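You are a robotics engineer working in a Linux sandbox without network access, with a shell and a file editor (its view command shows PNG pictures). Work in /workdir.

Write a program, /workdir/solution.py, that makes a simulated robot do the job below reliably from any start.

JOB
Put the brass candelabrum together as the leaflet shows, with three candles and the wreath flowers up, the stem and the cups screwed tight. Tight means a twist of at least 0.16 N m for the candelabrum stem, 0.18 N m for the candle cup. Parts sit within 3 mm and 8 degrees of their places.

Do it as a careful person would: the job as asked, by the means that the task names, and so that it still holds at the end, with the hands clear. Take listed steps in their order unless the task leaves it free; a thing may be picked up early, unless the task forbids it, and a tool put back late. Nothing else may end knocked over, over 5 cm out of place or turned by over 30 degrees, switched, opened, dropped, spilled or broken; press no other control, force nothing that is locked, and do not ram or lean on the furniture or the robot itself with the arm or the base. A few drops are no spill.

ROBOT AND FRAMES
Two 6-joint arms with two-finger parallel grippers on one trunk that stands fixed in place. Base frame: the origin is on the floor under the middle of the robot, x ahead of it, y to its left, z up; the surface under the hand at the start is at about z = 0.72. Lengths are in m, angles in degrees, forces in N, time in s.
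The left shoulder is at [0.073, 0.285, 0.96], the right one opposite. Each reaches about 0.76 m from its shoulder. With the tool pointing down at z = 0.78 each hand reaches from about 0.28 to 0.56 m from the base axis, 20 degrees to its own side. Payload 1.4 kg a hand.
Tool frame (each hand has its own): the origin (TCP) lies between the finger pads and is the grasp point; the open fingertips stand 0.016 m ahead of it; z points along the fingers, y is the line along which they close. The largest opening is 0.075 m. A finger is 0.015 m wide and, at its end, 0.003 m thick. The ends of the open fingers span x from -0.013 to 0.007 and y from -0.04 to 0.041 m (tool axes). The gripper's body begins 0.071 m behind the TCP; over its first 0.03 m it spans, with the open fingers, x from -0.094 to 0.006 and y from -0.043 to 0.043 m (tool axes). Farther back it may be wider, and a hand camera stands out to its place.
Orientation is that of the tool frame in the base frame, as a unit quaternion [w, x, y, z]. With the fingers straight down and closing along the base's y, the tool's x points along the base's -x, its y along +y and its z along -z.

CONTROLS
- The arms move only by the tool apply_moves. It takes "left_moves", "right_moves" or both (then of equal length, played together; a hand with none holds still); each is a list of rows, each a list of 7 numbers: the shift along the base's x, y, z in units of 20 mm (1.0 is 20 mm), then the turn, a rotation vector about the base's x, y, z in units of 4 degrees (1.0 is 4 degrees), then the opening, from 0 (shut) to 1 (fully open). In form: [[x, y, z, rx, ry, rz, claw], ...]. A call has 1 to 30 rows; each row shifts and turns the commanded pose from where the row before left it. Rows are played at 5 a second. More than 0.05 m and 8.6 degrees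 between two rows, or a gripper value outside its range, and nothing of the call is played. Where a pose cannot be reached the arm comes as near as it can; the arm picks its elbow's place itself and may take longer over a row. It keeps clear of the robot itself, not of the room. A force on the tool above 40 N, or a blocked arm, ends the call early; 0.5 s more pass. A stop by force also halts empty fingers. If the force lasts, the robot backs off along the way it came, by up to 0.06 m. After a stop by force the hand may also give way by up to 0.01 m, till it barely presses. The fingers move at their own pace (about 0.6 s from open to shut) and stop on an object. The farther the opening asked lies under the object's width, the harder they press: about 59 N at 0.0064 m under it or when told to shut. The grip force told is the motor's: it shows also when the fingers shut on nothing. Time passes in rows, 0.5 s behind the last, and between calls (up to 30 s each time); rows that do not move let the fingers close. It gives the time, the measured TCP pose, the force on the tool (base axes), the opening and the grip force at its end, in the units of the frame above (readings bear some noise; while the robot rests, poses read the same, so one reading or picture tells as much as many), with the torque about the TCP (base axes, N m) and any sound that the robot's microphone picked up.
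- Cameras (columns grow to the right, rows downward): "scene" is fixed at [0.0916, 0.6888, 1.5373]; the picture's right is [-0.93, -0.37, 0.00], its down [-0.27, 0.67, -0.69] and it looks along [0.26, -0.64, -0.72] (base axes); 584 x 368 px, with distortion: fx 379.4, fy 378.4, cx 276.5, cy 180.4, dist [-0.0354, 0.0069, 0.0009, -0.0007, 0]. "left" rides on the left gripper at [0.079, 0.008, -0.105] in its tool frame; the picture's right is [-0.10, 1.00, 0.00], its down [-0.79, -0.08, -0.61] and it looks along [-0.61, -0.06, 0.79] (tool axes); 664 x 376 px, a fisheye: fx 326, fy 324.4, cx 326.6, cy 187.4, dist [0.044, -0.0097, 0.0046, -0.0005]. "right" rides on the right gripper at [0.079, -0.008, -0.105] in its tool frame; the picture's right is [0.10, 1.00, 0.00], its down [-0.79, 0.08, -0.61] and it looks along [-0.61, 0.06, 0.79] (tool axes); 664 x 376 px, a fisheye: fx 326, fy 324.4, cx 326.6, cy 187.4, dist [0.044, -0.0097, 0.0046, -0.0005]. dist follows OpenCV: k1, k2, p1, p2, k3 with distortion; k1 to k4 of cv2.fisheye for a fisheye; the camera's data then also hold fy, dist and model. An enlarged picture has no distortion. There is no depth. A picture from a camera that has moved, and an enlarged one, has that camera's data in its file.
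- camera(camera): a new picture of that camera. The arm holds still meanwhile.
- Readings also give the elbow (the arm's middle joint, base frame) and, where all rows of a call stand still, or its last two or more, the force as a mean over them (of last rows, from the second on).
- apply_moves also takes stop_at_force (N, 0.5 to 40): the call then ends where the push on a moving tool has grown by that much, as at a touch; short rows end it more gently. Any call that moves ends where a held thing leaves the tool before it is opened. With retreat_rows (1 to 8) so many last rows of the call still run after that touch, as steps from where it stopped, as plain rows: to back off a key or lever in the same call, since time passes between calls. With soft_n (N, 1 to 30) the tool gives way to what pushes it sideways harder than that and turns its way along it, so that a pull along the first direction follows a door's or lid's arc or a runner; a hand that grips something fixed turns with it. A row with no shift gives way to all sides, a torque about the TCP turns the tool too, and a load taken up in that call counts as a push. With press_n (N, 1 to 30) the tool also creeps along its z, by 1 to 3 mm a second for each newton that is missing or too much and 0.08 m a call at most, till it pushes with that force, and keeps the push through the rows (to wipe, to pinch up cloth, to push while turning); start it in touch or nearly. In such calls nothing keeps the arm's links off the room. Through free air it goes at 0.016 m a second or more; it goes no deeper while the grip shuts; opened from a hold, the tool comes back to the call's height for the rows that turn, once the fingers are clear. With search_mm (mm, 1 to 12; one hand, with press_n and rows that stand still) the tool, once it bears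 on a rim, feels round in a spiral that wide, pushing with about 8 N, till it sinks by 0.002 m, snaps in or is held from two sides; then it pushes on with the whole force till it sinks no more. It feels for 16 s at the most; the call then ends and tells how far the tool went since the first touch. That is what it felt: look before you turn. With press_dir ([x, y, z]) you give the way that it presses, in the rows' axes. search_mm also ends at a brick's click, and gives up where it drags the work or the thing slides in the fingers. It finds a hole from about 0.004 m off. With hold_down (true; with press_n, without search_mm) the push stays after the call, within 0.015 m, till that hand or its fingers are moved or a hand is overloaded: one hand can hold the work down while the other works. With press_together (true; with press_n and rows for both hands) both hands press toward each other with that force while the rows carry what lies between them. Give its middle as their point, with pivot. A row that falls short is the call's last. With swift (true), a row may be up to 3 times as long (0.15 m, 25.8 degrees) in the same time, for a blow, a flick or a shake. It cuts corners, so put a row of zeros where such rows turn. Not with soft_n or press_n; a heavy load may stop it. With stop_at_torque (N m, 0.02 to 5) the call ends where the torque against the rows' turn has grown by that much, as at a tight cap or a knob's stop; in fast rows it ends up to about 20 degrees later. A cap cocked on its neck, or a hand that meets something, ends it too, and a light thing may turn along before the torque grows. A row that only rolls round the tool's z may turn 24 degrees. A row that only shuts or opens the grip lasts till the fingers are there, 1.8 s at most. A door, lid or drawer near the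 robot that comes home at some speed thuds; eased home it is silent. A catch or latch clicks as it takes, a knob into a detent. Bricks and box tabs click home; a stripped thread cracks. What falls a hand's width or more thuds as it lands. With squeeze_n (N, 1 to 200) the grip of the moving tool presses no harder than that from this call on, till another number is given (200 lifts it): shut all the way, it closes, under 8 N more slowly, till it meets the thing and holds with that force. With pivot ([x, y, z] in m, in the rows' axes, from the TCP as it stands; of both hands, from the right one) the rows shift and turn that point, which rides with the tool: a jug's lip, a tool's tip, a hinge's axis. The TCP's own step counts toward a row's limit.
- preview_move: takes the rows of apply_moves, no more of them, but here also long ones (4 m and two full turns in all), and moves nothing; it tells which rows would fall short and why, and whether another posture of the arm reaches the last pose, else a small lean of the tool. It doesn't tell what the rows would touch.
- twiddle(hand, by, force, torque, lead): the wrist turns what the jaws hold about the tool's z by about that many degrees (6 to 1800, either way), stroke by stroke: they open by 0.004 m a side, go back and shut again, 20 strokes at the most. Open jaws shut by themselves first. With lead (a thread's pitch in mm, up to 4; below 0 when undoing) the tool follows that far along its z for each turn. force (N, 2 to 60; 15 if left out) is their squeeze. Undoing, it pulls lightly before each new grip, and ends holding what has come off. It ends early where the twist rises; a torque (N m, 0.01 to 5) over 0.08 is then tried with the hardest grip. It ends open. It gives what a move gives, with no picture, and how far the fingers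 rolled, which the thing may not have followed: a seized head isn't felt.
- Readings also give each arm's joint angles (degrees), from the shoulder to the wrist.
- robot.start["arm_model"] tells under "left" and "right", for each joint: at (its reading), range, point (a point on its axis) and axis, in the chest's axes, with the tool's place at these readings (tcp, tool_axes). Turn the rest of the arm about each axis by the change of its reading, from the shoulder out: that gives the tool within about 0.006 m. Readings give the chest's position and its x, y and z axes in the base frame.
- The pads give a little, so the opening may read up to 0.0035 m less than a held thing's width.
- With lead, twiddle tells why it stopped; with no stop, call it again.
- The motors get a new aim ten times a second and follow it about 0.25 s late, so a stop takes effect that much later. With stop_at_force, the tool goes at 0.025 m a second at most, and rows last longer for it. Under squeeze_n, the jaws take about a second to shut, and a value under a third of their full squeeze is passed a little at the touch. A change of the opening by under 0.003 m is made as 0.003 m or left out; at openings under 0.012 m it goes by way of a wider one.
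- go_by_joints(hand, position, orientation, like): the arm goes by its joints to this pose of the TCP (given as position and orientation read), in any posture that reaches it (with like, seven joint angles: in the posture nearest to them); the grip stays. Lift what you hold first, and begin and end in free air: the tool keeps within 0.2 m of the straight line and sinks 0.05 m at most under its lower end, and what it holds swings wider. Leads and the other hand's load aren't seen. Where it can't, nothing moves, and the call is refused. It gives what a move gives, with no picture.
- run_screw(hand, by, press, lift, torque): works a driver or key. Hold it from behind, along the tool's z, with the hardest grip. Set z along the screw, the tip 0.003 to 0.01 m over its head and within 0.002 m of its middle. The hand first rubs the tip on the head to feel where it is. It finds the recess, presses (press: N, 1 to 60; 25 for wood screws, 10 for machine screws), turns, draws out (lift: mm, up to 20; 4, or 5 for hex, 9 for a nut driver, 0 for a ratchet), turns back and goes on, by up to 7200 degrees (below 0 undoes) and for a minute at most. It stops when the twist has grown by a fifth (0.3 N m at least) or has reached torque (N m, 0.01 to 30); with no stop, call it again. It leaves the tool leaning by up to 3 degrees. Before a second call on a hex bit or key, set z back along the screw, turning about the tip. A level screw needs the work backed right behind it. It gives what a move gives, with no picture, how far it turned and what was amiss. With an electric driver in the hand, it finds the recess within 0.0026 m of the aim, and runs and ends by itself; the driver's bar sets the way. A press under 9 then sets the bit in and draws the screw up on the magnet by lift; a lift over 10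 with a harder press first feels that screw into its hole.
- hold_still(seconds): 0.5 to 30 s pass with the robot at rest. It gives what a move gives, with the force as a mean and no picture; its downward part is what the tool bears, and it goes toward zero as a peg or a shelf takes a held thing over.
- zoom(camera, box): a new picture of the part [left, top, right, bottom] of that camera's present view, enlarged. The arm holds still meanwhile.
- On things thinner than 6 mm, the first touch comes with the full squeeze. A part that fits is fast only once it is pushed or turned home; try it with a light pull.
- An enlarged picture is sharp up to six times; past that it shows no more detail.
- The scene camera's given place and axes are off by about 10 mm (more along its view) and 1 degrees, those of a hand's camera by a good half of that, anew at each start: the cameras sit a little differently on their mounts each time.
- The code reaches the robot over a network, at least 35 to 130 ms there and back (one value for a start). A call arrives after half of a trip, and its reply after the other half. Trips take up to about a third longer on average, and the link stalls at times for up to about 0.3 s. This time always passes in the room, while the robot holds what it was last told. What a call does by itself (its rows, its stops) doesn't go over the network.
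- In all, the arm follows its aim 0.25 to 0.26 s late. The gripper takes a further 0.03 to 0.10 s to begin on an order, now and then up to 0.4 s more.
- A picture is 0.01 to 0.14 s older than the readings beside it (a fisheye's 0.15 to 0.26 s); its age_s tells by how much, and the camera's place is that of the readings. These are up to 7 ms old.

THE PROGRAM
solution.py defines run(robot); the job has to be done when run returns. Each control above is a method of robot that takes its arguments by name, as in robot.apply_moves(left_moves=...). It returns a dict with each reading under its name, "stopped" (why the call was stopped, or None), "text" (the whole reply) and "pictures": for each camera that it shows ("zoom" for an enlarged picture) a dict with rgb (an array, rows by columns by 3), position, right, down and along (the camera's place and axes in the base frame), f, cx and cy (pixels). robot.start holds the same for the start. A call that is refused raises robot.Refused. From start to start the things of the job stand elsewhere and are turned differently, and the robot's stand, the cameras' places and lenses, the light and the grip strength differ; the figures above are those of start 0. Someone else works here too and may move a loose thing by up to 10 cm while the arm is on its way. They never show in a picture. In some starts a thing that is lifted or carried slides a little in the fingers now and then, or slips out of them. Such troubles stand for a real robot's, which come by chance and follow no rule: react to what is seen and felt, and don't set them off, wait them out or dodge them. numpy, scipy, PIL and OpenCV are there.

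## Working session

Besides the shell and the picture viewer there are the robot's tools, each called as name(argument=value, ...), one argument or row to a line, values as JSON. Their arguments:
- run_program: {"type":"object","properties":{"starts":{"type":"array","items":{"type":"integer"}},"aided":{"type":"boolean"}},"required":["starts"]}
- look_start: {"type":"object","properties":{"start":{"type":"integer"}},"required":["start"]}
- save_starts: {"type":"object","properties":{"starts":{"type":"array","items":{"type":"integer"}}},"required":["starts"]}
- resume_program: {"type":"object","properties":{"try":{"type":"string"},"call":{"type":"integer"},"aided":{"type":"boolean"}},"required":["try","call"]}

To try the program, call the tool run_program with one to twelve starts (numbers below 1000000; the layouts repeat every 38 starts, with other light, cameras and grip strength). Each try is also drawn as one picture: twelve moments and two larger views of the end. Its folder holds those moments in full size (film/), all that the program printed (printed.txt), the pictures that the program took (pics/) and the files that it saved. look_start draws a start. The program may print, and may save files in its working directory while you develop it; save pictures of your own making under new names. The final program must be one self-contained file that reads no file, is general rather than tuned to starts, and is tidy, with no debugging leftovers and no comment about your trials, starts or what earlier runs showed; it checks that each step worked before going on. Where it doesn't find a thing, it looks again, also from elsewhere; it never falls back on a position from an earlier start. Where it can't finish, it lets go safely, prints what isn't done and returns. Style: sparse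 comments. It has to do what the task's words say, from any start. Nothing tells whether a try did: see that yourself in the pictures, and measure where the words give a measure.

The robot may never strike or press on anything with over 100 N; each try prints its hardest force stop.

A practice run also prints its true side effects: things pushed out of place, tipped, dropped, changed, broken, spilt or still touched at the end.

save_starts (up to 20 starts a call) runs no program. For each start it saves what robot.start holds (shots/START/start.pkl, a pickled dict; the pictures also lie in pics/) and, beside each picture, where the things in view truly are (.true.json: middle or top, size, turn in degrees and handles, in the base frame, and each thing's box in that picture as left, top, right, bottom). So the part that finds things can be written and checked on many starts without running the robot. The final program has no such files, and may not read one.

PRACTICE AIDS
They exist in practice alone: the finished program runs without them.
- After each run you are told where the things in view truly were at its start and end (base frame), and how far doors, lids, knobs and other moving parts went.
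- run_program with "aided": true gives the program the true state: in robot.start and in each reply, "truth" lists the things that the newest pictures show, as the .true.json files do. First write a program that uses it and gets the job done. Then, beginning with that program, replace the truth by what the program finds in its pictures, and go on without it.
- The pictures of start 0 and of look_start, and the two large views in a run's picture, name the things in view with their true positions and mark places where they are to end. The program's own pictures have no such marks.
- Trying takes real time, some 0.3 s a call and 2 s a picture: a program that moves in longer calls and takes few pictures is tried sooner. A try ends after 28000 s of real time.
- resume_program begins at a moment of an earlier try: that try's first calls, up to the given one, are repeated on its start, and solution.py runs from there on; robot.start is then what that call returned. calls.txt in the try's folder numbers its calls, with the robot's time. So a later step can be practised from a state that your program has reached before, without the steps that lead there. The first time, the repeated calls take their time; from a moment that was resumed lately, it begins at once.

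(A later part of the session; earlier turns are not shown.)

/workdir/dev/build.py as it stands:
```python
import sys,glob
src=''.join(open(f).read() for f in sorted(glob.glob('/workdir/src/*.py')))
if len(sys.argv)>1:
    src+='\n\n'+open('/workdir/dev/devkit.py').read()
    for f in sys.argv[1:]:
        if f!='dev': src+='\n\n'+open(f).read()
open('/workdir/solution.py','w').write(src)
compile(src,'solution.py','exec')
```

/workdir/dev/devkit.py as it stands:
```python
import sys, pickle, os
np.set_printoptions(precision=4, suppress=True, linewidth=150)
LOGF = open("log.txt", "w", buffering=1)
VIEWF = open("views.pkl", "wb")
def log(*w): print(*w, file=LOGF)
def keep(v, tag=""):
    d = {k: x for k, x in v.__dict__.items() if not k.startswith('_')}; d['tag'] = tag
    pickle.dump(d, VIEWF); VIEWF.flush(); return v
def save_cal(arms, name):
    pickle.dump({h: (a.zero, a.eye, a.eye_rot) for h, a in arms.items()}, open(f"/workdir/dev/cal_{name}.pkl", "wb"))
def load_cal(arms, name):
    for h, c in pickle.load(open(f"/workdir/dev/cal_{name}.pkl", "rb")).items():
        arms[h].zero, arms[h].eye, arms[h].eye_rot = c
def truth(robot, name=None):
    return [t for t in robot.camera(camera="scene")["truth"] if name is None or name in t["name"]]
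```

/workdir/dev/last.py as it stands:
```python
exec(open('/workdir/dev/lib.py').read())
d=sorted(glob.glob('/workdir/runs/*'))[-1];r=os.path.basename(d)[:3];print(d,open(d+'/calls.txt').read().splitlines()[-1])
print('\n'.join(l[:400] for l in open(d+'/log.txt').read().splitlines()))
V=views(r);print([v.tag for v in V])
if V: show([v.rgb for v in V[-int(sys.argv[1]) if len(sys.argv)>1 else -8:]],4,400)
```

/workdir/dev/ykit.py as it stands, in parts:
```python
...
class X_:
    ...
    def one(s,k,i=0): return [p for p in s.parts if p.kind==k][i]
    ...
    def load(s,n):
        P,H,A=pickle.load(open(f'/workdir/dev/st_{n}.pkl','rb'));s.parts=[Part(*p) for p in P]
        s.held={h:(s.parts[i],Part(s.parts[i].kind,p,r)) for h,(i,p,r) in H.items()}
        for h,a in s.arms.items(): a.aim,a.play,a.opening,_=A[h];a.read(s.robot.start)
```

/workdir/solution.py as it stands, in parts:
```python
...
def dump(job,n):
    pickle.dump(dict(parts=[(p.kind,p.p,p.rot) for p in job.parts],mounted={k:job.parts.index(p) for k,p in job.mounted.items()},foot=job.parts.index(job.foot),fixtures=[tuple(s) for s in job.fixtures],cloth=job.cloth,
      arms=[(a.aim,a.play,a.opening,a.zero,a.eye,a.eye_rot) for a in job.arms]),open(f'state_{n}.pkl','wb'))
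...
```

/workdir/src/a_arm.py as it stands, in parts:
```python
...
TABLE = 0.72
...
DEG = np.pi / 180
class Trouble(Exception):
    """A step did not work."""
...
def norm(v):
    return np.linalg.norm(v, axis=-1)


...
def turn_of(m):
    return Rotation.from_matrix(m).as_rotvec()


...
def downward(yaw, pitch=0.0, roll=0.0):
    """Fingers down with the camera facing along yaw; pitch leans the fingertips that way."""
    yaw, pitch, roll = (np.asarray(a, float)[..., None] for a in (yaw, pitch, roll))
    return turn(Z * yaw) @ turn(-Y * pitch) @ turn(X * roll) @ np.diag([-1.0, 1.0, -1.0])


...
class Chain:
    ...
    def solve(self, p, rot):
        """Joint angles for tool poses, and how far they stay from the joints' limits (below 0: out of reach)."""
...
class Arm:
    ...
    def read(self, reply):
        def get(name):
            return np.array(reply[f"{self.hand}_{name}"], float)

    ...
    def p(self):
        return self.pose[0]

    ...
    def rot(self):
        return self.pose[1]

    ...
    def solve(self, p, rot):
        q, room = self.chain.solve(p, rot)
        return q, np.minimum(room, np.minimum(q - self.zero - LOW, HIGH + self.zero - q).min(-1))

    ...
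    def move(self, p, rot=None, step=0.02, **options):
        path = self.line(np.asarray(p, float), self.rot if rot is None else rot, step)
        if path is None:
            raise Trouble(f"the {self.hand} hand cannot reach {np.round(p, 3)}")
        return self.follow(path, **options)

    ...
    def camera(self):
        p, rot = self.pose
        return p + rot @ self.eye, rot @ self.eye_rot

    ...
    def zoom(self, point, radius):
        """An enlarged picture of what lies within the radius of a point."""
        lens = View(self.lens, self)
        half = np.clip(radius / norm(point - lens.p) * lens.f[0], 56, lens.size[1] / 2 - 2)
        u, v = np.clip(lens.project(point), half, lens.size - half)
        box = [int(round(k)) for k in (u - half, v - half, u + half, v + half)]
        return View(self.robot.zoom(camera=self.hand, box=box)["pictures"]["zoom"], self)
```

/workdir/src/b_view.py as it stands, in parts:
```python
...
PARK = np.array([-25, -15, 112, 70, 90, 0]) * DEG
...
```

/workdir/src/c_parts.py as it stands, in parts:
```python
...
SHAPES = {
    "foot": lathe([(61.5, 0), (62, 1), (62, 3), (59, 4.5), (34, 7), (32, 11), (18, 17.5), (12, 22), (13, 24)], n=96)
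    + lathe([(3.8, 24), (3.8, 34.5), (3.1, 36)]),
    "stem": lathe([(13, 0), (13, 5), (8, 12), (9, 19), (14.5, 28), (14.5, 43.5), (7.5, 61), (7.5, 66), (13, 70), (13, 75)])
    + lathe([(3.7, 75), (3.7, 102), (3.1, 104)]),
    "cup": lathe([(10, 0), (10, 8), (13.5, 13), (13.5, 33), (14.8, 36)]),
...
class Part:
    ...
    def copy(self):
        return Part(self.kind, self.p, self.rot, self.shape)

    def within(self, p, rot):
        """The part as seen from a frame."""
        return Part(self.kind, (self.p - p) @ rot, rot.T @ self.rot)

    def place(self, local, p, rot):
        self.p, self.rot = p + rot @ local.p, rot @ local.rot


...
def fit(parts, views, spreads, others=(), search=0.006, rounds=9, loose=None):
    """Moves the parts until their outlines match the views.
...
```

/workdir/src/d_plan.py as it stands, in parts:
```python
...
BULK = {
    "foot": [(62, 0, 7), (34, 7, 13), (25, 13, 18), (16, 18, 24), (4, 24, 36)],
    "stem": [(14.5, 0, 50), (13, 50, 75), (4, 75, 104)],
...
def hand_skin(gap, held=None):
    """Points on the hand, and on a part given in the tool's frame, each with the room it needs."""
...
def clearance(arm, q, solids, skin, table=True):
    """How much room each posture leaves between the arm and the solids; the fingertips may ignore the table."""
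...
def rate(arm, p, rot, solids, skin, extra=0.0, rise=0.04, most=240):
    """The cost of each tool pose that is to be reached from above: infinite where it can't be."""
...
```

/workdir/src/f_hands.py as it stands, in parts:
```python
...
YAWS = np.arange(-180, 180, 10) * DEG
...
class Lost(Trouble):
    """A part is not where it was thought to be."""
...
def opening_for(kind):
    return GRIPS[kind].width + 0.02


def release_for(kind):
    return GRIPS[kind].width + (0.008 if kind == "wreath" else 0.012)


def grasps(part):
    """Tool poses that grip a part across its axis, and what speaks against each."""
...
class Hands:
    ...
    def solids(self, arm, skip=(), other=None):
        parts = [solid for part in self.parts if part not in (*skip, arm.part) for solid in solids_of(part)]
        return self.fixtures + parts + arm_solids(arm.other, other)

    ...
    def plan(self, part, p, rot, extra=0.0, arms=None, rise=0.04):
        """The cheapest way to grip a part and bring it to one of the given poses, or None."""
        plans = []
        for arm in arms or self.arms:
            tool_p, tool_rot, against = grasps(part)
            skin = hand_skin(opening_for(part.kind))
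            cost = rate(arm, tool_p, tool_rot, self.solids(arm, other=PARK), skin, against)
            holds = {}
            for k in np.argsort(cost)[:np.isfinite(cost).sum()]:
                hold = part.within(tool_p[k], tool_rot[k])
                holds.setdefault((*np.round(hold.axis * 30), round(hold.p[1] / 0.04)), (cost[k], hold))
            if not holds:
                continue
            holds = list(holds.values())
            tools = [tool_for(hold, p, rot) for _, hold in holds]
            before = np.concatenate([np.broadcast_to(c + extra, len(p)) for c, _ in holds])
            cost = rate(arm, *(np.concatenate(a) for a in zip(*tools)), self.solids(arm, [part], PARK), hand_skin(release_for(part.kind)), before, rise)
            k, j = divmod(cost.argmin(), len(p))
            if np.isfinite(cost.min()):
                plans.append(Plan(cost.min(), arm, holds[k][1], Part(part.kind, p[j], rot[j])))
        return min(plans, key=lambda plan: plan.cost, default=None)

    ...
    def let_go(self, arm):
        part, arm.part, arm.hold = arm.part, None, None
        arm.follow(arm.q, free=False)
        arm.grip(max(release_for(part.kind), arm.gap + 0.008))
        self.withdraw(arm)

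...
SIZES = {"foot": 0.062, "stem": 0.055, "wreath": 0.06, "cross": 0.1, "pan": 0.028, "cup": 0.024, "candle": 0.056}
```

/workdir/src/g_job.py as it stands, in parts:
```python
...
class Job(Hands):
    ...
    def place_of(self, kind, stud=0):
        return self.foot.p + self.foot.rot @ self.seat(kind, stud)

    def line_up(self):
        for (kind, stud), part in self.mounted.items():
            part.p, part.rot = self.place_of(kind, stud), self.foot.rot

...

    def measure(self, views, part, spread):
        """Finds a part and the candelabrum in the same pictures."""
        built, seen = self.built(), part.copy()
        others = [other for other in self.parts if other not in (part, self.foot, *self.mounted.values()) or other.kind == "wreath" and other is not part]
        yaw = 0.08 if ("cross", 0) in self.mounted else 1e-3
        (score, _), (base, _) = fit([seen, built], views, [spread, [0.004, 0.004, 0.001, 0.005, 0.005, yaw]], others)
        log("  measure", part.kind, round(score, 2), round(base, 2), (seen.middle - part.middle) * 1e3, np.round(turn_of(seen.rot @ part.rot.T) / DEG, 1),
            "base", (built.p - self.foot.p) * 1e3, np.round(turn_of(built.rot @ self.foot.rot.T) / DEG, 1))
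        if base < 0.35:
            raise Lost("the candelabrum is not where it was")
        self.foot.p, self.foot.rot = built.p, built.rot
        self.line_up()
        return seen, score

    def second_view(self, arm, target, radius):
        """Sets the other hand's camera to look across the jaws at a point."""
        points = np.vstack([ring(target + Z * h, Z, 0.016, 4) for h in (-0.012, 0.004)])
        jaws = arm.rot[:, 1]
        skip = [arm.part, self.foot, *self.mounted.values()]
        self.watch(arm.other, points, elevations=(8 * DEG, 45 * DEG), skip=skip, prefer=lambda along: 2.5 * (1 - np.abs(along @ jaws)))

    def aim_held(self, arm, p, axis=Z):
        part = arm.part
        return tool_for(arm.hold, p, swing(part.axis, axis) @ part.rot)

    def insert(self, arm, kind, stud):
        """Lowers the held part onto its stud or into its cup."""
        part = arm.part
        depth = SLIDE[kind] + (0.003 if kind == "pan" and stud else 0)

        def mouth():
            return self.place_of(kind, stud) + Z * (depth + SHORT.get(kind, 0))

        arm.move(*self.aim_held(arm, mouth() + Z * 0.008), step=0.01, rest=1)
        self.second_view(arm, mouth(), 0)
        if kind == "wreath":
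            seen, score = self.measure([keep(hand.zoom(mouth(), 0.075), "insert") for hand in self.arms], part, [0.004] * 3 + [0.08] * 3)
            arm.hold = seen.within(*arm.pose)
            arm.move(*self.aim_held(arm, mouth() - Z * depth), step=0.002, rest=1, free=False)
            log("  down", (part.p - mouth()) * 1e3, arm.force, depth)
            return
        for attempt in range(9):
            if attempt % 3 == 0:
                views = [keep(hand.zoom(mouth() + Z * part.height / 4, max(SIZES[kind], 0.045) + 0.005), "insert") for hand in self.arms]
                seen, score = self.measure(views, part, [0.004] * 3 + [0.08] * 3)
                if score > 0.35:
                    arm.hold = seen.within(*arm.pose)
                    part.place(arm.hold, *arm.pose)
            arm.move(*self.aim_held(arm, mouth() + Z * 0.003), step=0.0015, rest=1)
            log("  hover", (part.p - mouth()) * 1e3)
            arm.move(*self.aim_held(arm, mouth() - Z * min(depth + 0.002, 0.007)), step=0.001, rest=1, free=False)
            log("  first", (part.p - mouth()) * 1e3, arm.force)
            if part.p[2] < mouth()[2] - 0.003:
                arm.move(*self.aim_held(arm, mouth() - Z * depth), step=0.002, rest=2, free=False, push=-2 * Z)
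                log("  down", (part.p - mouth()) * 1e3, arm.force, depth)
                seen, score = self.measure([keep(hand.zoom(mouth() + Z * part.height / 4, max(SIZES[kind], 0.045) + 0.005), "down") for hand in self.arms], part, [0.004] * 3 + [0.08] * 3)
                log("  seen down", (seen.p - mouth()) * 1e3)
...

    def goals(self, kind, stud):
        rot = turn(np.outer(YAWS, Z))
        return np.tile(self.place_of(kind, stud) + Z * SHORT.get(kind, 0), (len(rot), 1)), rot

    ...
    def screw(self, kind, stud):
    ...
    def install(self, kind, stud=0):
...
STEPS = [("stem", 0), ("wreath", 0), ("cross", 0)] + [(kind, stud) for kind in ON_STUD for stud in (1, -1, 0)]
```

View /workdir/pics/s.png

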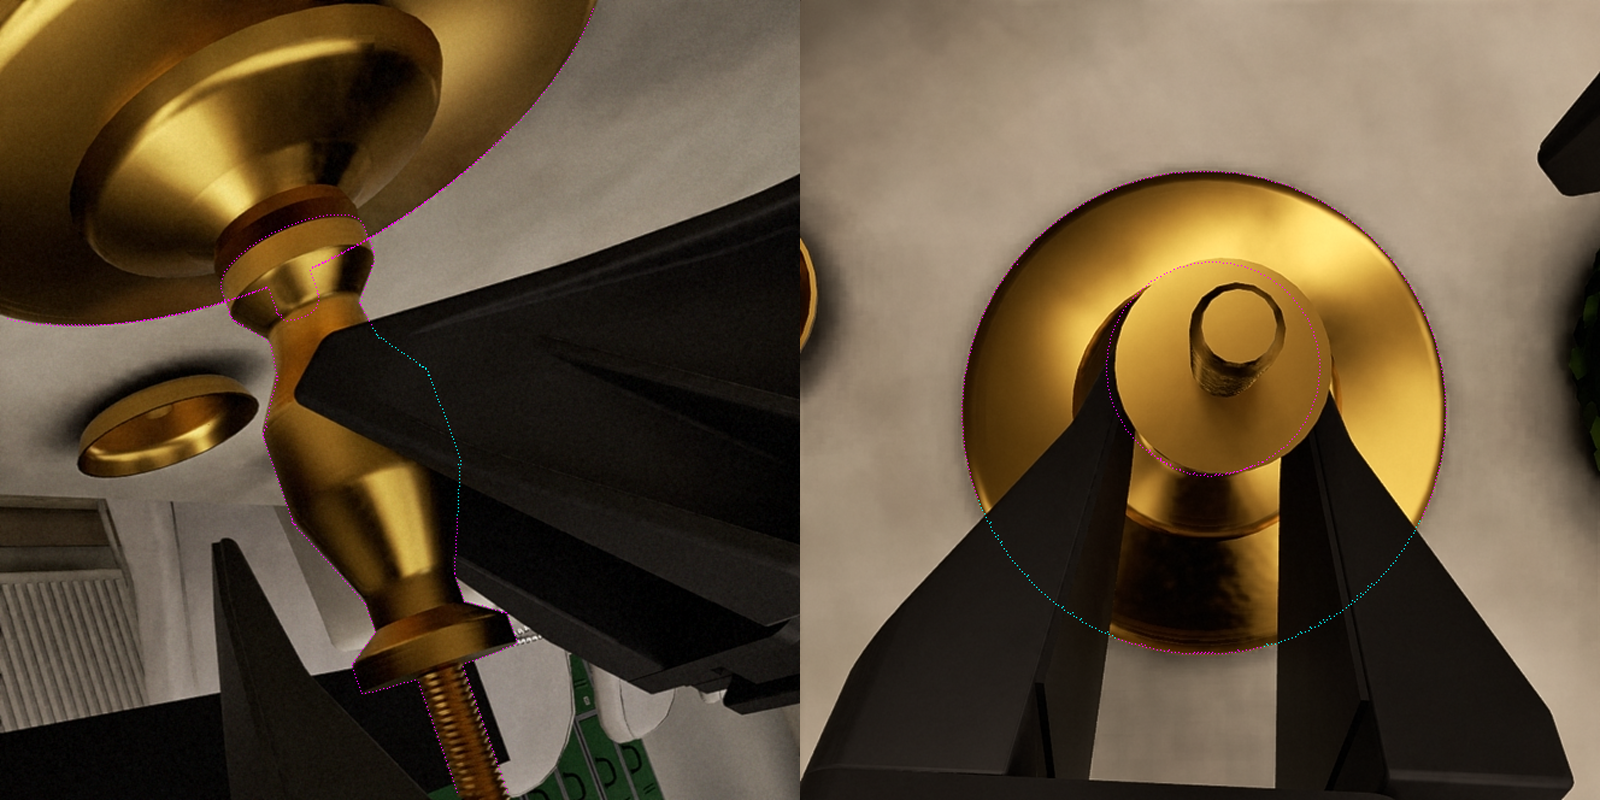

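```bash
cd /workdir && cat > dev/jkit.py <<'E'
import io
class Counted:
    """wraps the robot; snapshots the job before each call"""
    def __init__(s,robot,n=0):
        s.r,s.n,s.start,s.Refused,s.job=robot,n,robot.start,robot.Refused,None
        s.f=open('states.pkl','wb')
    def snap(s):
        if s.job is None: return
        pickle.dump((s.n,freeze(s.job)),s.f);s.f.flush()
    def __getattr__(s,k):
        def f(**a):
            s.snap();r=getattr(s.r,k)(**a);s.n+=1;return r
        return f
def freeze(job):
    class P(pickle.Pickler):
        def persistent_id(s,o):
            if isinstance(o,Counted) or type(o).__name__=='Robot': return ('robot',)
            if isinstance(o,View): return ('none',)
            if isinstance(o,type) and o.__name__ in globals() and globals()[o.__name__] is o: return ('class',o.__name__)
            if isinstance(o,np.ndarray) and o.ndim==3 and o.dtype==np.uint8: return ('rgb',o.shape)
            if isinstance(o,list):
                for k,v in SHAPES.items():
                    if o is v: return ('shape',k)
    b=io.BytesIO();P(b).dump(job.__dict__);return b.getvalue()
def thaw(run,n,robot,cls=None):
    import glob
    class U(pickle.Unpickler):
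        def persistent_load(s,k): return {'robot':lambda:robot,'none':lambda:None,'class':lambda:globals()[k[1]],'rgb':lambda:np.zeros(k[1],np.uint8),'shape':lambda:SHAPES[k[1]]}[k[0]]()
    with open(sorted(glob.glob(f'/workdir/runs/{run}*'))[-1]+'/states.pkl','rb') as f:
        while True:
            try: m,b=pickle.load(f)
            except EOFError: assert n is None;break
            if m==n: break
    job=(cls or Job).__new__(cls or Job);job.__dict__.update(U(io.BytesIO(b)).load())
    if robot is not None: robot.job=job
    return job
def tell(job,names):
    seen={}
    for c in('left','right'):
        for t in job.arms[0].robot.camera(camera=c).get('truth',[]):
            if any(n in t['name'] for n in names) and norm(np.array(t['centre'][:2])-job.foot.p[:2])<.12: seen[t['name'],tuple(t['centre'])]=t
    for t in seen.values(): log('   TRUE',t['name'],t['centre'],'yaw',t['yaw'],'tilt',t['tilt'],t['foot_top_z'])
def run(robot):
    import traceback
    global ROBOT
    ROBOT=Counted(robot,globals().get('CALL',0))
    try: main(ROBOT)
    except Exception: log(''.join(traceback.format_exc().splitlines(True)[-9:]))
    ROBOT.snap()
_log=log
def log(*w): _log(f'[{ROBOT.n}]' if 'ROBOT' in globals() else '',*w)
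E
cat > dev/e17.py <<'E'
CALL=20
class Exp(Job):
    def insert(self,arm,kind,stud):
        part=arm.part;mouth=lambda:self.place_of(kind,stud)+Z*.012
        arm.move(*self.aim_held(arm,mouth()+Z*.008),step=.01,rest=1)
        self.second_view(arm,mouth(),0)
        for i in range(2):
            seen,score=self.measure([keep(h.zoom(mouth()+Z*.02,.06),'insert') for h in self.arms],arm)
            arm.move(*self.aim_held(arm,mouth()+Z*.008),step=.01,rest=1)
        log('READY');rng=np.random.default_rng(0);rec=[]
        for k in range(30):
            off=np.r_[rng.uniform(-.0035,.0035,2),0];tr=[]
            for h in(.004,.001,-.0015,-.004,-.007):
                arm.move(*self.aim_held(arm,mouth()+off+Z*h),step=.001,rest=1,free=h>.002);tr.append((part.p-mouth())*1e3)
            rec.append(tr);log(np.round(off*1e3,1)[:2],*np.round(tr,1)[1:])
            arm.move(*self.aim_held(arm,np.r_[part.p[:2],mouth()[2]+.008]),step=.003,rest=1)
        pickle.dump(rec,open('rec.pkl','wb'));raise Trouble('end')
def seeded(robot,cls):
    x=X_(robot);x.load('foot')
    job=cls(robot);job.parts=x.parts;job.fixtures=x.fixed;job.foot=x.one('foot');job.foot.p[2]=.7195;job.foot.rot=np.eye(3)
    for a,b in zip(job.arms,(x.L,x.R)): a.aim,a.play,a.opening,a.zero,a.eye,a.eye_rot=b.aim,b.play,b.opening,b.zero,b.eye,b.eye_rot
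    job.cloth=np.array([[a,b,TABLE] for a in np.arange(.22,.53,.01) for b in np.arange(-.44,.44,.01)]);robot.job=job
    return job
def main(robot):
    seeded(robot,Exp).install('stem',0)
E
python3 - <<'E'
s=open('/workdir/src/g_job.py').read()
a=s.index('    def measure(');b=s.index('    def second_view(')
s=s[:a]+'''    def measure(self, views, arm):
        """Finds the held part and the candelabrum in a picture of each hand."""
        part = arm.part
        built, seen = self.built(), part.copy()
        others = [other for other in self.parts if other not in (part, self.foot, *self.mounted.values()) or other.kind == "wreath" and other is not part]
        yaw = 0.08 if ("cross", 0) in self.mounted else 1e-3
        tool = linalg.block_diag(arm.rot, arm.rot)
        in_jaws = tool * np.array([3e-3, 3e-4, 3e-3, 0.015, 0.08, 0.015]) ** 2 @ tool.T
        (score, _), (base, _) = fit([seen, built], views, [in_jaws, [0.004, 0.004, 0.002, 0.008, 0.008, yaw]], others,
                                    loose=[1e-5 if v.hand == arm.hand else 2.5e-3 for v in views])
        log("  measure", part.kind, round(score, 2), round(base, 2), (seen.middle - part.middle) @ arm.rot * 1e3, np.round(turn_of(seen.rot @ part.rot.T) @ arm.rot / DEG, 1),
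            "base", (built.p - self.foot.p) * 1e3, np.round(turn_of(built.rot @ self.foot.rot.T) / DEG, 1))
        if base < 0.35:
            raise Lost("the candelabrum is not where it was")
        self.foot.p, self.foot.rot = built.p, built.rot
        self.line_up()
        if score > 0.35:
            arm.hold = seen.within(*arm.pose)
            part.place(arm.hold, *arm.pose)
        return seen, score

'''+s[b:]
s=s.replace(", part, [0.004] * 3 + [0.08] * 3)",", arm)")
s=s.replace('''                if score > 0.35:
                    arm.hold = seen.within(*arm.pose)
                    part.place(arm.hold, *arm.pose)
''','').replace('''            arm.hold = seen.within(*arm.pose)
            arm.move''','''            arm.move''')
s=s.replace("prefer=lambda along: 2.5 * (1 - np.abs(along @ jaws)))","prefer=lambda along: 2.5 * (1 - np.abs(along @ jaws)) - 2 * along[:, 2])")
open('/workdir/src/g_job.py','w').write(s)
E
python3 dev/build.py dev/ykit.py dev/jkit.py dev/e17.py
```

```text
(no output)
```

resume_program(
  try="013_start1",
  call=20,
  aided=true,
)

```text
start 1: the program ran to its end; ended at 410 s after 217 calls; force stops 0; side effects: candle stem is still touched; picture: runs/040_start1/film.png
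truly, at the start (base frame, m): candelabrum foot middle [0.232, 0.021, 0.738], turned 5.0 degrees; box wreath middle [0.407, 0.115, 0.73], turned -168.0 degrees; cross arm middle [0.447, 0.319, 0.771], turned -17.0 degrees; drip pan middle [0.406, -0.298, 0.726], turned -157.0 degrees; table candle middle [0.498, -0.189, 0.783], turned -82.0 degrees; drip pan middle [0.236, -0.103, 0.726], turned 114.0 degrees; table candle middle [0.508, -0.263, 0.783], turned -82.0 degrees; drip pan middle [0.241, -0.301, 0.726], turned -116.0 degrees; table candle middle [0.519, -0.337, 0.783], turned -82.0 degrees; candelabrum stem middle [0.278, 0.26, 0.734], turned 150.0 degrees; candle cup middle [0.226, -0.218, 0.734], turned -113.0 degrees; candle cup middle [0.232, -0.409, 0.734], turned 61.0 degrees; candle cup middle [0.456, -0.412, 0.734], turned -166.0 degrees; drip pan board middle [0.31, -0.295, 0.731], turned -90.0 degrees; candle block middle [0.508, -0.263, 0.733], turned -82.0 degrees; rattle leaflet middle [0.671, -0.26, 0.853], turned 90.0 degrees
truly, at the end (base frame, m): candelabrum foot middle [0.326, -0.018, 0.738], turned 4.0 degrees; box wreath middle [0.407, 0.115, 0.73], turned -168.0 degrees; cross arm middle [0.447, 0.319, 0.771], turned -17.0 degrees; drip pan middle [0.406, -0.298, 0.726], turned -157.0 degrees; table candle middle [0.498, -0.189, 0.783], turned -82.0 degrees; drip pan middle [0.236, -0.103, 0.726], turned 114.0 degrees; table candle middle [0.508, -0.263, 0.783], turned -82.0 degrees; drip pan middle [0.241, -0.301, 0.726], turned -116.0 degrees; table candle middle [0.519, -0.337, 0.783], turned -82.0 degrees; candelabrum stem middle [0.323, -0.02, 0.818], turned -33.0 degrees; candle cup middle [0.226, -0.218, 0.734], turned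 -113.0 degrees; candle cup middle [0.232, -0.409, 0.734], turned 61.0 degrees; drip pan board middle [0.31, -0.295, 0.731], turned -90.0 degrees; branch stand middle [0.447, 0.319, 0.759], turned -107.0 degrees; candle block middle [0.508, -0.263, 0.733], turned -82.0 degrees; candelabrum leaflet middle [0.695, 0.197, 0.853], turned -97.0 degrees
```

```bash
cd /workdir; python3 dev/last.py 4
```

```text
/workdir/runs/040_start1 237 409.8 s apply_moves
[24] restage stem 1.31 left [0.3051 0.2555 0.7345] [-0.4826 -0.8758  0.    ]
[27]   refine stem 0.86 [-0.363  -0.5386 -0.4663]
[28] pick stem left [-0.2972 -0.1071  0.8051] tilt 110.0 [-0.0345 -0.     -0.0105]
[30]   gap 0.0285 60.6
[37] plan stem 0 0.59 right
[42]   refine stem 0.8 [-3.2053  3.8841  0.2467]
[43] pick stem right [ 0.5509 -2.3679  0.0999] tilt 45.0 [-0.0239 -0.      0.0271]
[45]   gap 0.0282 60.2
[53]   measure stem 0.79 0.99 [ 0.0209 -0.0481  0.2175] [-0.5 -0.1 -0.5] base [ 1.6357  1.4828 -1.195 ] [-0.4  0.7  0. ]
[56]   measure stem 0.74 0.99 [-0.2775 -0.033  -0.237 ] [-0.2  0.3 -0.3] base [ 0.2391  0.0862 -0.0509] [-0.2  0.2  0. ]
[57] READY
[62] [ 1.  -1.6] [ 2.2 -1.   1.9] [ 1.6 -1.2 -0.1] [ 0.5 -1.  -1.4] [ 1.  -0.7 -5. ]
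[68] [-3.2 -3.4] [-4.  -3.8  0.4] [-3.8 -3.7 -0.2] [-4.8 -2.9 -0.5] [-4.7 -2.7 -0.8]
[74] [2.2 2.9] [4.7 3.3 0. ] [4.7 3.3 0. ] [ 3.9  3.8 -0.6] [ 3.2  4.4 -0.9]
[80] [0.7 1.6] [0.7 1.6 0.2] [ 0.3  1.4 -0.7] [ 0.3  1.4 -0.8] [-0.1  1.6 -1. ]
[86] [0.3 3. ] [0.4 3.  0.3] [-1.3  2.9 -0.7] [-0.2  3.5 -1. ] [-0.7  3.8 -1. ]
[92] [ 2.2 -3.5] [ 1.5 -3.8 -0.4] [ 1.2 -3.6 -0.5] [ 1.1 -3.6 -0.7] [ 1.3 -2.8 -0.7]
[98] [ 2.5 -3.3] [ 4.4 -2.3  1.6] [ 2.  -3.1 -0.6] [ 2.7 -2.6 -0.9] [ 1.8 -1.7 -0.8]
[104] [ 1.6 -2.3] [ 1.2 -2.9 -0.1] [ 1.4 -2.  -0.4] [ 1.7 -1.9 -0.5] [ 1.6 -1.9 -0.9]
[110] [2.5 0.3] [3.  0.1 1.2] [ 3.9  0.5 -0.5] [ 3.9  0.5 -0.6] [ 3.9  0.6 -0.9]
[116] [-1.4 -0.5] [-0.5 -0.6 -0.7] [-0.7 -0.5 -2.3] [-0.3 -0.3 -4.2] [-0.3 -0.1 -8.5]
[122] [-3.3 -2.6] [-4.6 -3.6 -0. ] [-3.7 -2.9 -0.1] [-4.2 -2.8 -0.5] [-5.  -2.  -0.7]
[128] [1.2 1. ] [3.4 1.6 4.1] [2.8 1.3 0.1] [ 2.7  1.2 -0.4] [ 3.3  1.6 -0.8]
[134] [ 0.8 -0.8] [ 2.4 -0.7  1.1] [ 0.1 -1.1 -2.6] [ 0.8 -0.7 -5.2] [-0.1 -1.1 -8.4]
[140] [3.5 3.4] [4.2 3.7 3.1] [ 4.2  3.7 -0.6] [ 4.3  3.7 -0.7] [ 4.1  3.8 -0.9]
[146] [1.3 1.1] [0.  0.6 0.3] [ 1.4  1.3 -0.5] [ 1.4  1.3 -0.6] [ 1.4  1.6 -0.7]
[152] [ 1.3 -0.8] [ 0.3 -1.3  1.2] [ 1.  -0.9 -1. ] [ 0.7 -1.1 -3.8] [ 0.2 -1.3 -6.7]
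[158] [-2.6  1.6] [-2.9  1.7  0.8] [-3.2  1.6 -0.2] [-3.   1.7 -0.4] [-3.4  2.5 -0.4]
[164] [ 0.2 -1.3] [ 2.1  0.1 -0.2] [2.3 0.2 0.1] [ 2.3  1.7 -0.6] [ 1.6  2.5 -0.7]
[170] [-0.1  2.7] [0.5 3.2 0.1] [ 0.2  3.  -0.6] [ 0.1  3.  -0.7] [-0.5  4.3 -0.6]
[176] [ 3. -1.] [ 3.2 -0.4 -0.1] [ 3.5 -0.1 -0.5] [ 3.5  0.1 -0.5] [ 3.1  0.2 -0.8]
[182] [ 0.5 -1.2] [ 0.2 -1.6 -0.9] [-0.5 -1.4 -2. ] [-0.3 -1.3 -6.1] [ 0.3 -0.8 -8.3]
[188] [ 0.7 -1.1] [ 2.  -0.2  4. ] [ 1.6  0.2 -0.1] [ 1.5  0.2 -0.4] [ 1.7  0.3 -0.9]
[194] [-0.8  2.7] [-0.2  2.8  1.2] [-1.2  2.8 -0.2] [-1.1  3.2 -0. ] [-1.4  3.2 -0.6]
[200] [-1.9  0.9] [-1.   1.7  4.2] [-1.   1.7  1.3] [-1.5  1.5 -0.3] [-1.5  1.5 -0.6]
[206] [-2.9  2.3] [-2.9  2.9  1.8] [-4.1  2.3 -0.3] [-3.9  2.4 -0.4] [-4.2  2.9 -0.5]
[212] [ 2.  -1.8] [ 2.3 -2.1  2. ] [ 2.  -1.5 -0.5] [ 1.8 -1.7 -0.5] [ 1.2 -0.9 -0.7]
[218] [ 2.6 -3.1] [ 3.1 -3.5  0.1] [ 3.2 -2.6 -0.6] [ 3.  -2.5 -0.7] [ 3.1 -2.3 -0.9]
[224] [-1.1 -2.4] [-2.1 -2.8 -0.1] [-2.  -2.5 -0.3] [-2.1 -2.5 -0.5] [-2.5 -2.3 -0.7]
[230] [-0.3  2.1] [-0.7  1.3 -0.3] [-0.4  1.4 -0.5] [ 0.2  2.  -0.5] [ 0.3  2.4 -0.4]
[236] [-1.9 -3.1] [-3.  -3.7 -0.1] [-3.1 -3.8 -0.5] [-2.8 -3.2 -0.7] [-2.8 -2.8 -0.6]
[237]     seeded(robot,Exp).install('stem',0)
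    ~~~~~~~~~~~~~~~~~~~~~~~~~^^^^^^^^^^
  File "solution.py", line 1393, in install
    self.insert(arm, kind, stud)
    ~~~~~~~~~~~^^^^^^^^^^^^^^^^^
  File "solution.py", line 1552, in insert
    pickle.dump(rec,open('rec.pkl','wb'));raise Trouble('end')
                                          ^^^^^^^^^^^^^^^^^^^^
<run_path>.Trouble: end

['insert', 'insert', 'insert', 'insert']
```

```bash
cd /workdir
cat > /tmp/a.py <<'E'
exec(open('/workdir/dev/lib.py').read());exec(open('/workdir/dev/jkit.py').read().split('def run(')[0])
job=thaw('040',None,None);L,R=job.arms;job.mounted['stem',0]=R.part;R.part=R.hold=None;job.line_up()
w=[p for p in job.parts if p.kind=='wreath'][0];print(w.p)
tp,tr,ag=grasps(w);p,rot=job.goals('wreath',0)
for arm in job.arms:
    c=rate(arm,tp,tr,job.solids(arm,other=PARK),hand_skin(opening_for('wreath')),ag);print(np.isfinite(c).sum())
    for tilt in(-50,-30,0,20,30,40,50,60):
      for s in(1,-1):
        r=downward(YAWS,tilt*DEG);t=p+Z*.018+s*.046*r[:,:,1]
        q,room=arm.solve(t+np.array([0,.045,.09,.135])[:,None,None]*Z,r);k=room.min(0)>2*DEG
        if k.any(): cl=clearance(arm,q[:,k],job.solids(arm,[w],PARK),hand_skin(release_for('wreath')));print(tilt,s,k.sum(),np.round(cl[:,cl.min(0).argmax()]*1e3,1))
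E
python3 /tmp/a.py
```

```text
[0.4042 0.1142 0.7195]
189
-50 1 7 [-16.4   8.9  15.7  24. ]
-50 -1 7 [-16.4   7.1  14.   24. ]
-30 1 10 [ 0.2  5.7 14.7 24. ]
-30 -1 11 [ 0.1  4.4 14.9 24. ]
0 1 24 [-7.   1.4 13.9 24. ]
0 -1 24 [-7.   1.9 14.5 24. ]
20 1 22 [-7.2  2.6 14.7 24. ]
20 -1 22 [-6.5  3.6 16.1 24. ]
30 1 21 [-7.1  1.4 13.3 24. ]
30 -1 21 [-5.7  4.7 15.9 24. ]
40 1 19 [-7.1 -2.8 -2.8  5.2]
40 -1 19 [-5.3  7.2  7.2 11. ]
50 1 18 [-4.4  5.5 13.8 24. ]
50 -1 18 [-3.   6.2  6.2  6.8]
60 1 17 [-20.3   2.2 -17.1 -17.1]
60 -1 17 [-20.3   8.4  11.5  11.5]
131
-50 1 9 [-16.4   7.4  13.6  24. ]
-50 -1 9 [-16.4  10.2  16.2  24. ]
-30 1 13 [ 0.5  4.4 13.5 24. ]
-30 -1 11 [ 0.5  4.5 13.6 24. ]
0 1 24 [-7.   1.9 15.1 24. ]
0 -1 25 [-7.   1.4 13.7 24. ]
20 1 22 [-6.5  3.6 16.  24. ]
20 -1 23 [-6.5  3.6 16.1 24. ]
30 1 22 [-5.6  4.9 16.  24. ]
30 -1 21 [-7.2 -7.2 -7.2 24. ]
40 1 20 [-5.   7.6 15.9 24. ]
40 -1 20 [-5.4 -2.8 -2.8  5.2]
50 1 18 [-3.   8.7 16.8 24. ]
50 -1 18 [-4.1  7.3 12.  13. ]
60 1 17 [-20.3   6.6  11.5  11.5]
60 -1 17 [-20.3   2.2  -5.3  -5.3]
```

```bash
cd /workdir && python3 - <<'E'
s=open('src/d_plan.py').read()
s=s.replace('[(62, 0, 7), (34, 7, 13), (25, 13, 18), (16, 18, 24), (4, 24, 36)]','[(62, 0, 6), (34, 6, 12), (28, 12, 15), (22, 15, 18), (16, 18, 24), (4, 24, 36)]')
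open('src/d_plan.py','w').write(s)
s=open('src/f_hands.py').read()
s=s.replace("cost = rate(arm, tool_p, tool_rot, self.solids(arm, other=PARK), skin, against)","cost = rate(arm, tool_p, tool_rot, self.solids(arm, other=PARK), skin, against, most=1000)")
open('src/f_hands.py','w').write(s)
s=open('src/g_job.py').read()
a=s.index('        for attempt in range(9):');b=s.index('    def goals(')
s=s[:a]+'''        grid = np.stack(np.meshgrid(*[np.arange(-0.005, 0.0051, 0.0004)] * 2, 0.0), -1)[:, :, 0]
        for attempt in range(30):
            if attempt % 10 == 0:
                self.measure([keep(hand.zoom(mouth() + Z * part.height / 4, max(SIZES[kind], 0.045) + 0.005), "insert") for hand in self.arms], arm)
                chance = (1 + (norm(grid) / (0.002 + 5e-5 * attempt)) ** 2) ** -3
            aim = mouth() + grid.reshape(-1, 3)[ndimage.gaussian_filter(chance, 2).argmax()]
            arm.move(*self.aim_held(arm, aim + Z * 0.003), step=0.002, rest=1)
            arm.move(*self.aim_held(arm, aim - Z * min(depth + 0.003, 0.007)), step=0.0015, rest=1, free=False)
            log("  peck", (aim - mouth())[:2] * 1e3, (part.p - mouth()) * 1e3, arm.force)
            if part.p[2] < mouth()[2] - 0.003:
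                arm.move(*self.aim_held(arm, np.r_[part.p[:2], mouth()[2] - depth]), step=0.002, rest=1, free=False, push=-2 * Z)
                log("  down", (part.p - mouth()) * 1e3, arm.force, depth)
                seen, score = self.measure([keep(hand.zoom(mouth() + Z * part.height / 4, max(SIZES[kind], 0.045) + 0.005), "down") for hand in self.arms], arm)
                log("  seen down", (seen.p - mouth()) * 1e3)
                return
            chance *= 1 - 0.85 * (norm((mouth() + grid - part.p)[..., :2]) < 0.001)
            arm.move(*self.aim_held(arm, np.r_[part.p[:2], mouth()[2] + 0.007]), step=0.004)
        raise Trouble(f"the {kind} does not go on")

'''+s[b:]
open('src/g_job.py','w').write(s)
s=open('dev/jkit.py').read()
s=s.replace("s.snap();r=getattr(s.r,k)(**a);s.n+=1;return r","t0=time.time();s.snap();t=time.time();r=getattr(s.r,k)(**a);s.n+=1;s.wall.append((k,len(a.get('left_moves') or a.get('right_moves') or []),time.time()-t,t0-s.last,r.get('time')));s.last=time.time();return r")
s=s.replace("s.f=open('states.pkl','wb')","s.f=open('states.pkl','wb');s.wall=[];s.last=time.time()").replace("import io\n","import io,time\n")
s=s.replace("    ROBOT.snap()\n","    ROBOT.snap();W=ROBOT.wall;pickle.dump(W,open('wall.pkl','wb'));log('wall',{k:(sum(w[0]==k for w in W),round(sum(w[2] for w in W if w[0]==k))) for k in{w[0] for w in W}},'rows',sum(w[1] for w in W),'compute',round(sum(w[3] for w in W)))\n")
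open('dev/jkit.py','w').write(s)
E
cat > dev/e18.py <<'E'
CALL=57
def main(robot):
    job=thaw('040',CALL,robot);arm=job.arms[1];part=arm.part
    job.insert(arm,'stem',0);job.mounted['stem',0]=part;job.let_go(arm);job.line_up();job.screw('stem',0);job.line_up();log('== done stem')
    for kind,stud in STEPS[1:5]:
        job.install(kind,stud);tell(job,[kind,'foot']);log('== done',kind,stud)
E
python3 dev/build.py dev/jkit.py dev/e18.py
```

```text
(no output)
```

resume_program(
  try="040_start1",
  call=57,
  aided=true,
)

```text
start 1: the program ran to its end; ended at 255 s after 50 calls; force stops 0; side effects: none; picture: runs/041_start1/film.png
truly, at the start (base frame, m): candelabrum foot middle [0.232, 0.021, 0.738], turned 5.0 degrees; box wreath middle [0.407, 0.115, 0.73], turned -168.0 degrees; cross arm middle [0.447, 0.319, 0.771], turned -17.0 degrees; drip pan middle [0.406, -0.298, 0.726], turned -157.0 degrees; table candle middle [0.498, -0.189, 0.783], turned -82.0 degrees; drip pan middle [0.236, -0.103, 0.726], turned 114.0 degrees; table candle middle [0.508, -0.263, 0.783], turned -82.0 degrees; drip pan middle [0.241, -0.301, 0.726], turned -116.0 degrees; table candle middle [0.519, -0.337, 0.783], turned -82.0 degrees; candelabrum stem middle [0.278, 0.26, 0.734], turned 150.0 degrees; candle cup middle [0.226, -0.218, 0.734], turned -113.0 degrees; candle cup middle [0.232, -0.409, 0.734], turned 61.0 degrees; candle cup middle [0.456, -0.412, 0.734], turned -166.0 degrees; drip pan board middle [0.31, -0.295, 0.731], turned -90.0 degrees; candle block middle [0.508, -0.263, 0.733], turned -82.0 degrees; rattle leaflet middle [0.671, -0.26, 0.853], turned 90.0 degrees
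truly, at the end (base frame, m): candelabrum foot middle [0.327, -0.018, 0.738], turned 4.0 degrees; box wreath middle [0.407, 0.115, 0.73], turned -168.0 degrees; cross arm middle [0.447, 0.319, 0.771], turned -17.0 degrees; drip pan middle [0.406, -0.298, 0.726], turned -157.0 degrees; table candle middle [0.498, -0.189, 0.783], turned -82.0 degrees; drip pan middle [0.236, -0.103, 0.726], turned 114.0 degrees; table candle middle [0.508, -0.263, 0.783], turned -82.0 degrees; drip pan middle [0.241, -0.301, 0.726], turned -116.0 degrees; table candle middle [0.519, -0.337, 0.783], turned -82.0 degrees; candelabrum stem middle [0.327, -0.018, 0.796], turned -32.0 degrees; candle cup middle [0.226, -0.218, 0.734], turned -113.0 degrees; candle cup middle [0.456, -0.412, 0.734], turned -166.0 degrees; grooved post middle [0.32, 0.52, 0.784], turned 0.0 degrees; drip pan board middle [0.31, -0.295, 0.731], turned -90.0 degrees; side pane middle [0.422, 0.538, 0.775], turned -90.0 degrees; candle block middle [0.508, -0.263, 0.733], turned -82.0 degrees
```

```bash
cd /workdir; python3 dev/last.py 16
```

```text
/workdir/runs/041_start1 107 254.6 s apply_moves
[61]   measure stem 0.89 0.99 [-0.8896 -0.0483  0.0341] [0.1 0.6 0.2] base [0.0305 0.2196 0.3489] [-0.2  0.   0. ]
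[63]   peck [-0.2 -0.2] [ 0.0303 -0.5288 -7.9529] [-2.7 -1.8 -1.6]
[64]   down [ 0.8714 -1.1346 -8.8111] [ 2.8  0.2 -0.5] 0.008
[66]   measure stem 0.87 0.99 [-0.0765 -0.0018  0.2878] [0.2 1.4 0.2] base [-0.0828  0.1123  0.2915] [ 0. -0.  0.]
[66]   seen down [-0.2963 -0.5071 -9.3562]
[69] screw stem right 142.54928970825267 -47.45071029174731
[77]   stroke False 190 0.0252 [ 0.12 -0.19  0.01] [-0.7 -0.8 -1.8] [ 0.9165 -2.3443  1.1769]
[82]   stroke False 380 0.0255 [0.   0.01 0.06] [ 3.1  3.7 -0.7] [ 0.4616 -1.1197  4.6601]
[87]   stroke False 569 0.0252 [ 0.11 -0.1   0.09] [3.9 2.9 0.1] [-0.2136 -0.6373  3.6083]
[92]   stroke False 759 0.0249 [-0.06  0.08  0.07] [3.2 3.4 0.7] [-0.1857 -1.1089  2.833 ]
[97]   stroke False 949 0.0255 [-0.03 -0.01  0.11] [0.4 0.  0.1] [-0.177  -0.4494  1.5277]
[102]   stroke True 1074 0.0255 [-0.17 -0.09 -0.11] [-3.4 -1.3 -0.3] [ 0.3033 -0.7301  0.2978]
[105]   tighten stopped in row 14 (right hand): the torque grew by the amount asked; the commanded pose is now the measured one 12 0.0249 [-0.16  0.03  0.02] [ 0.2 -0.3  0.3]
[107] == done stem
[107]   File "solution.py", line 1487, in main
    job.install(kind,stud);tell(job,[kind,'foot']);log('== done',kind,stud)
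    ~~~~~~~~~~~^^^^^^^^^^^
  File "solution.py", line 1392, in install
    arm, goal = self.fetch(kind, stud)
                ~~~~~~~~~~^^^^^^^^^^^^
  File "solution.py", line 1315, in fetch
    raise Trouble(f"neither hand can bring a {kind} to its place")
<run_path>.Trouble: neither hand can bring a wreath to its place

[107] wall {'apply_moves': (46, 166), 'zoom': (4, 5)} rows 511 compute 2
['insert', 'insert', 'down', 'down']
```

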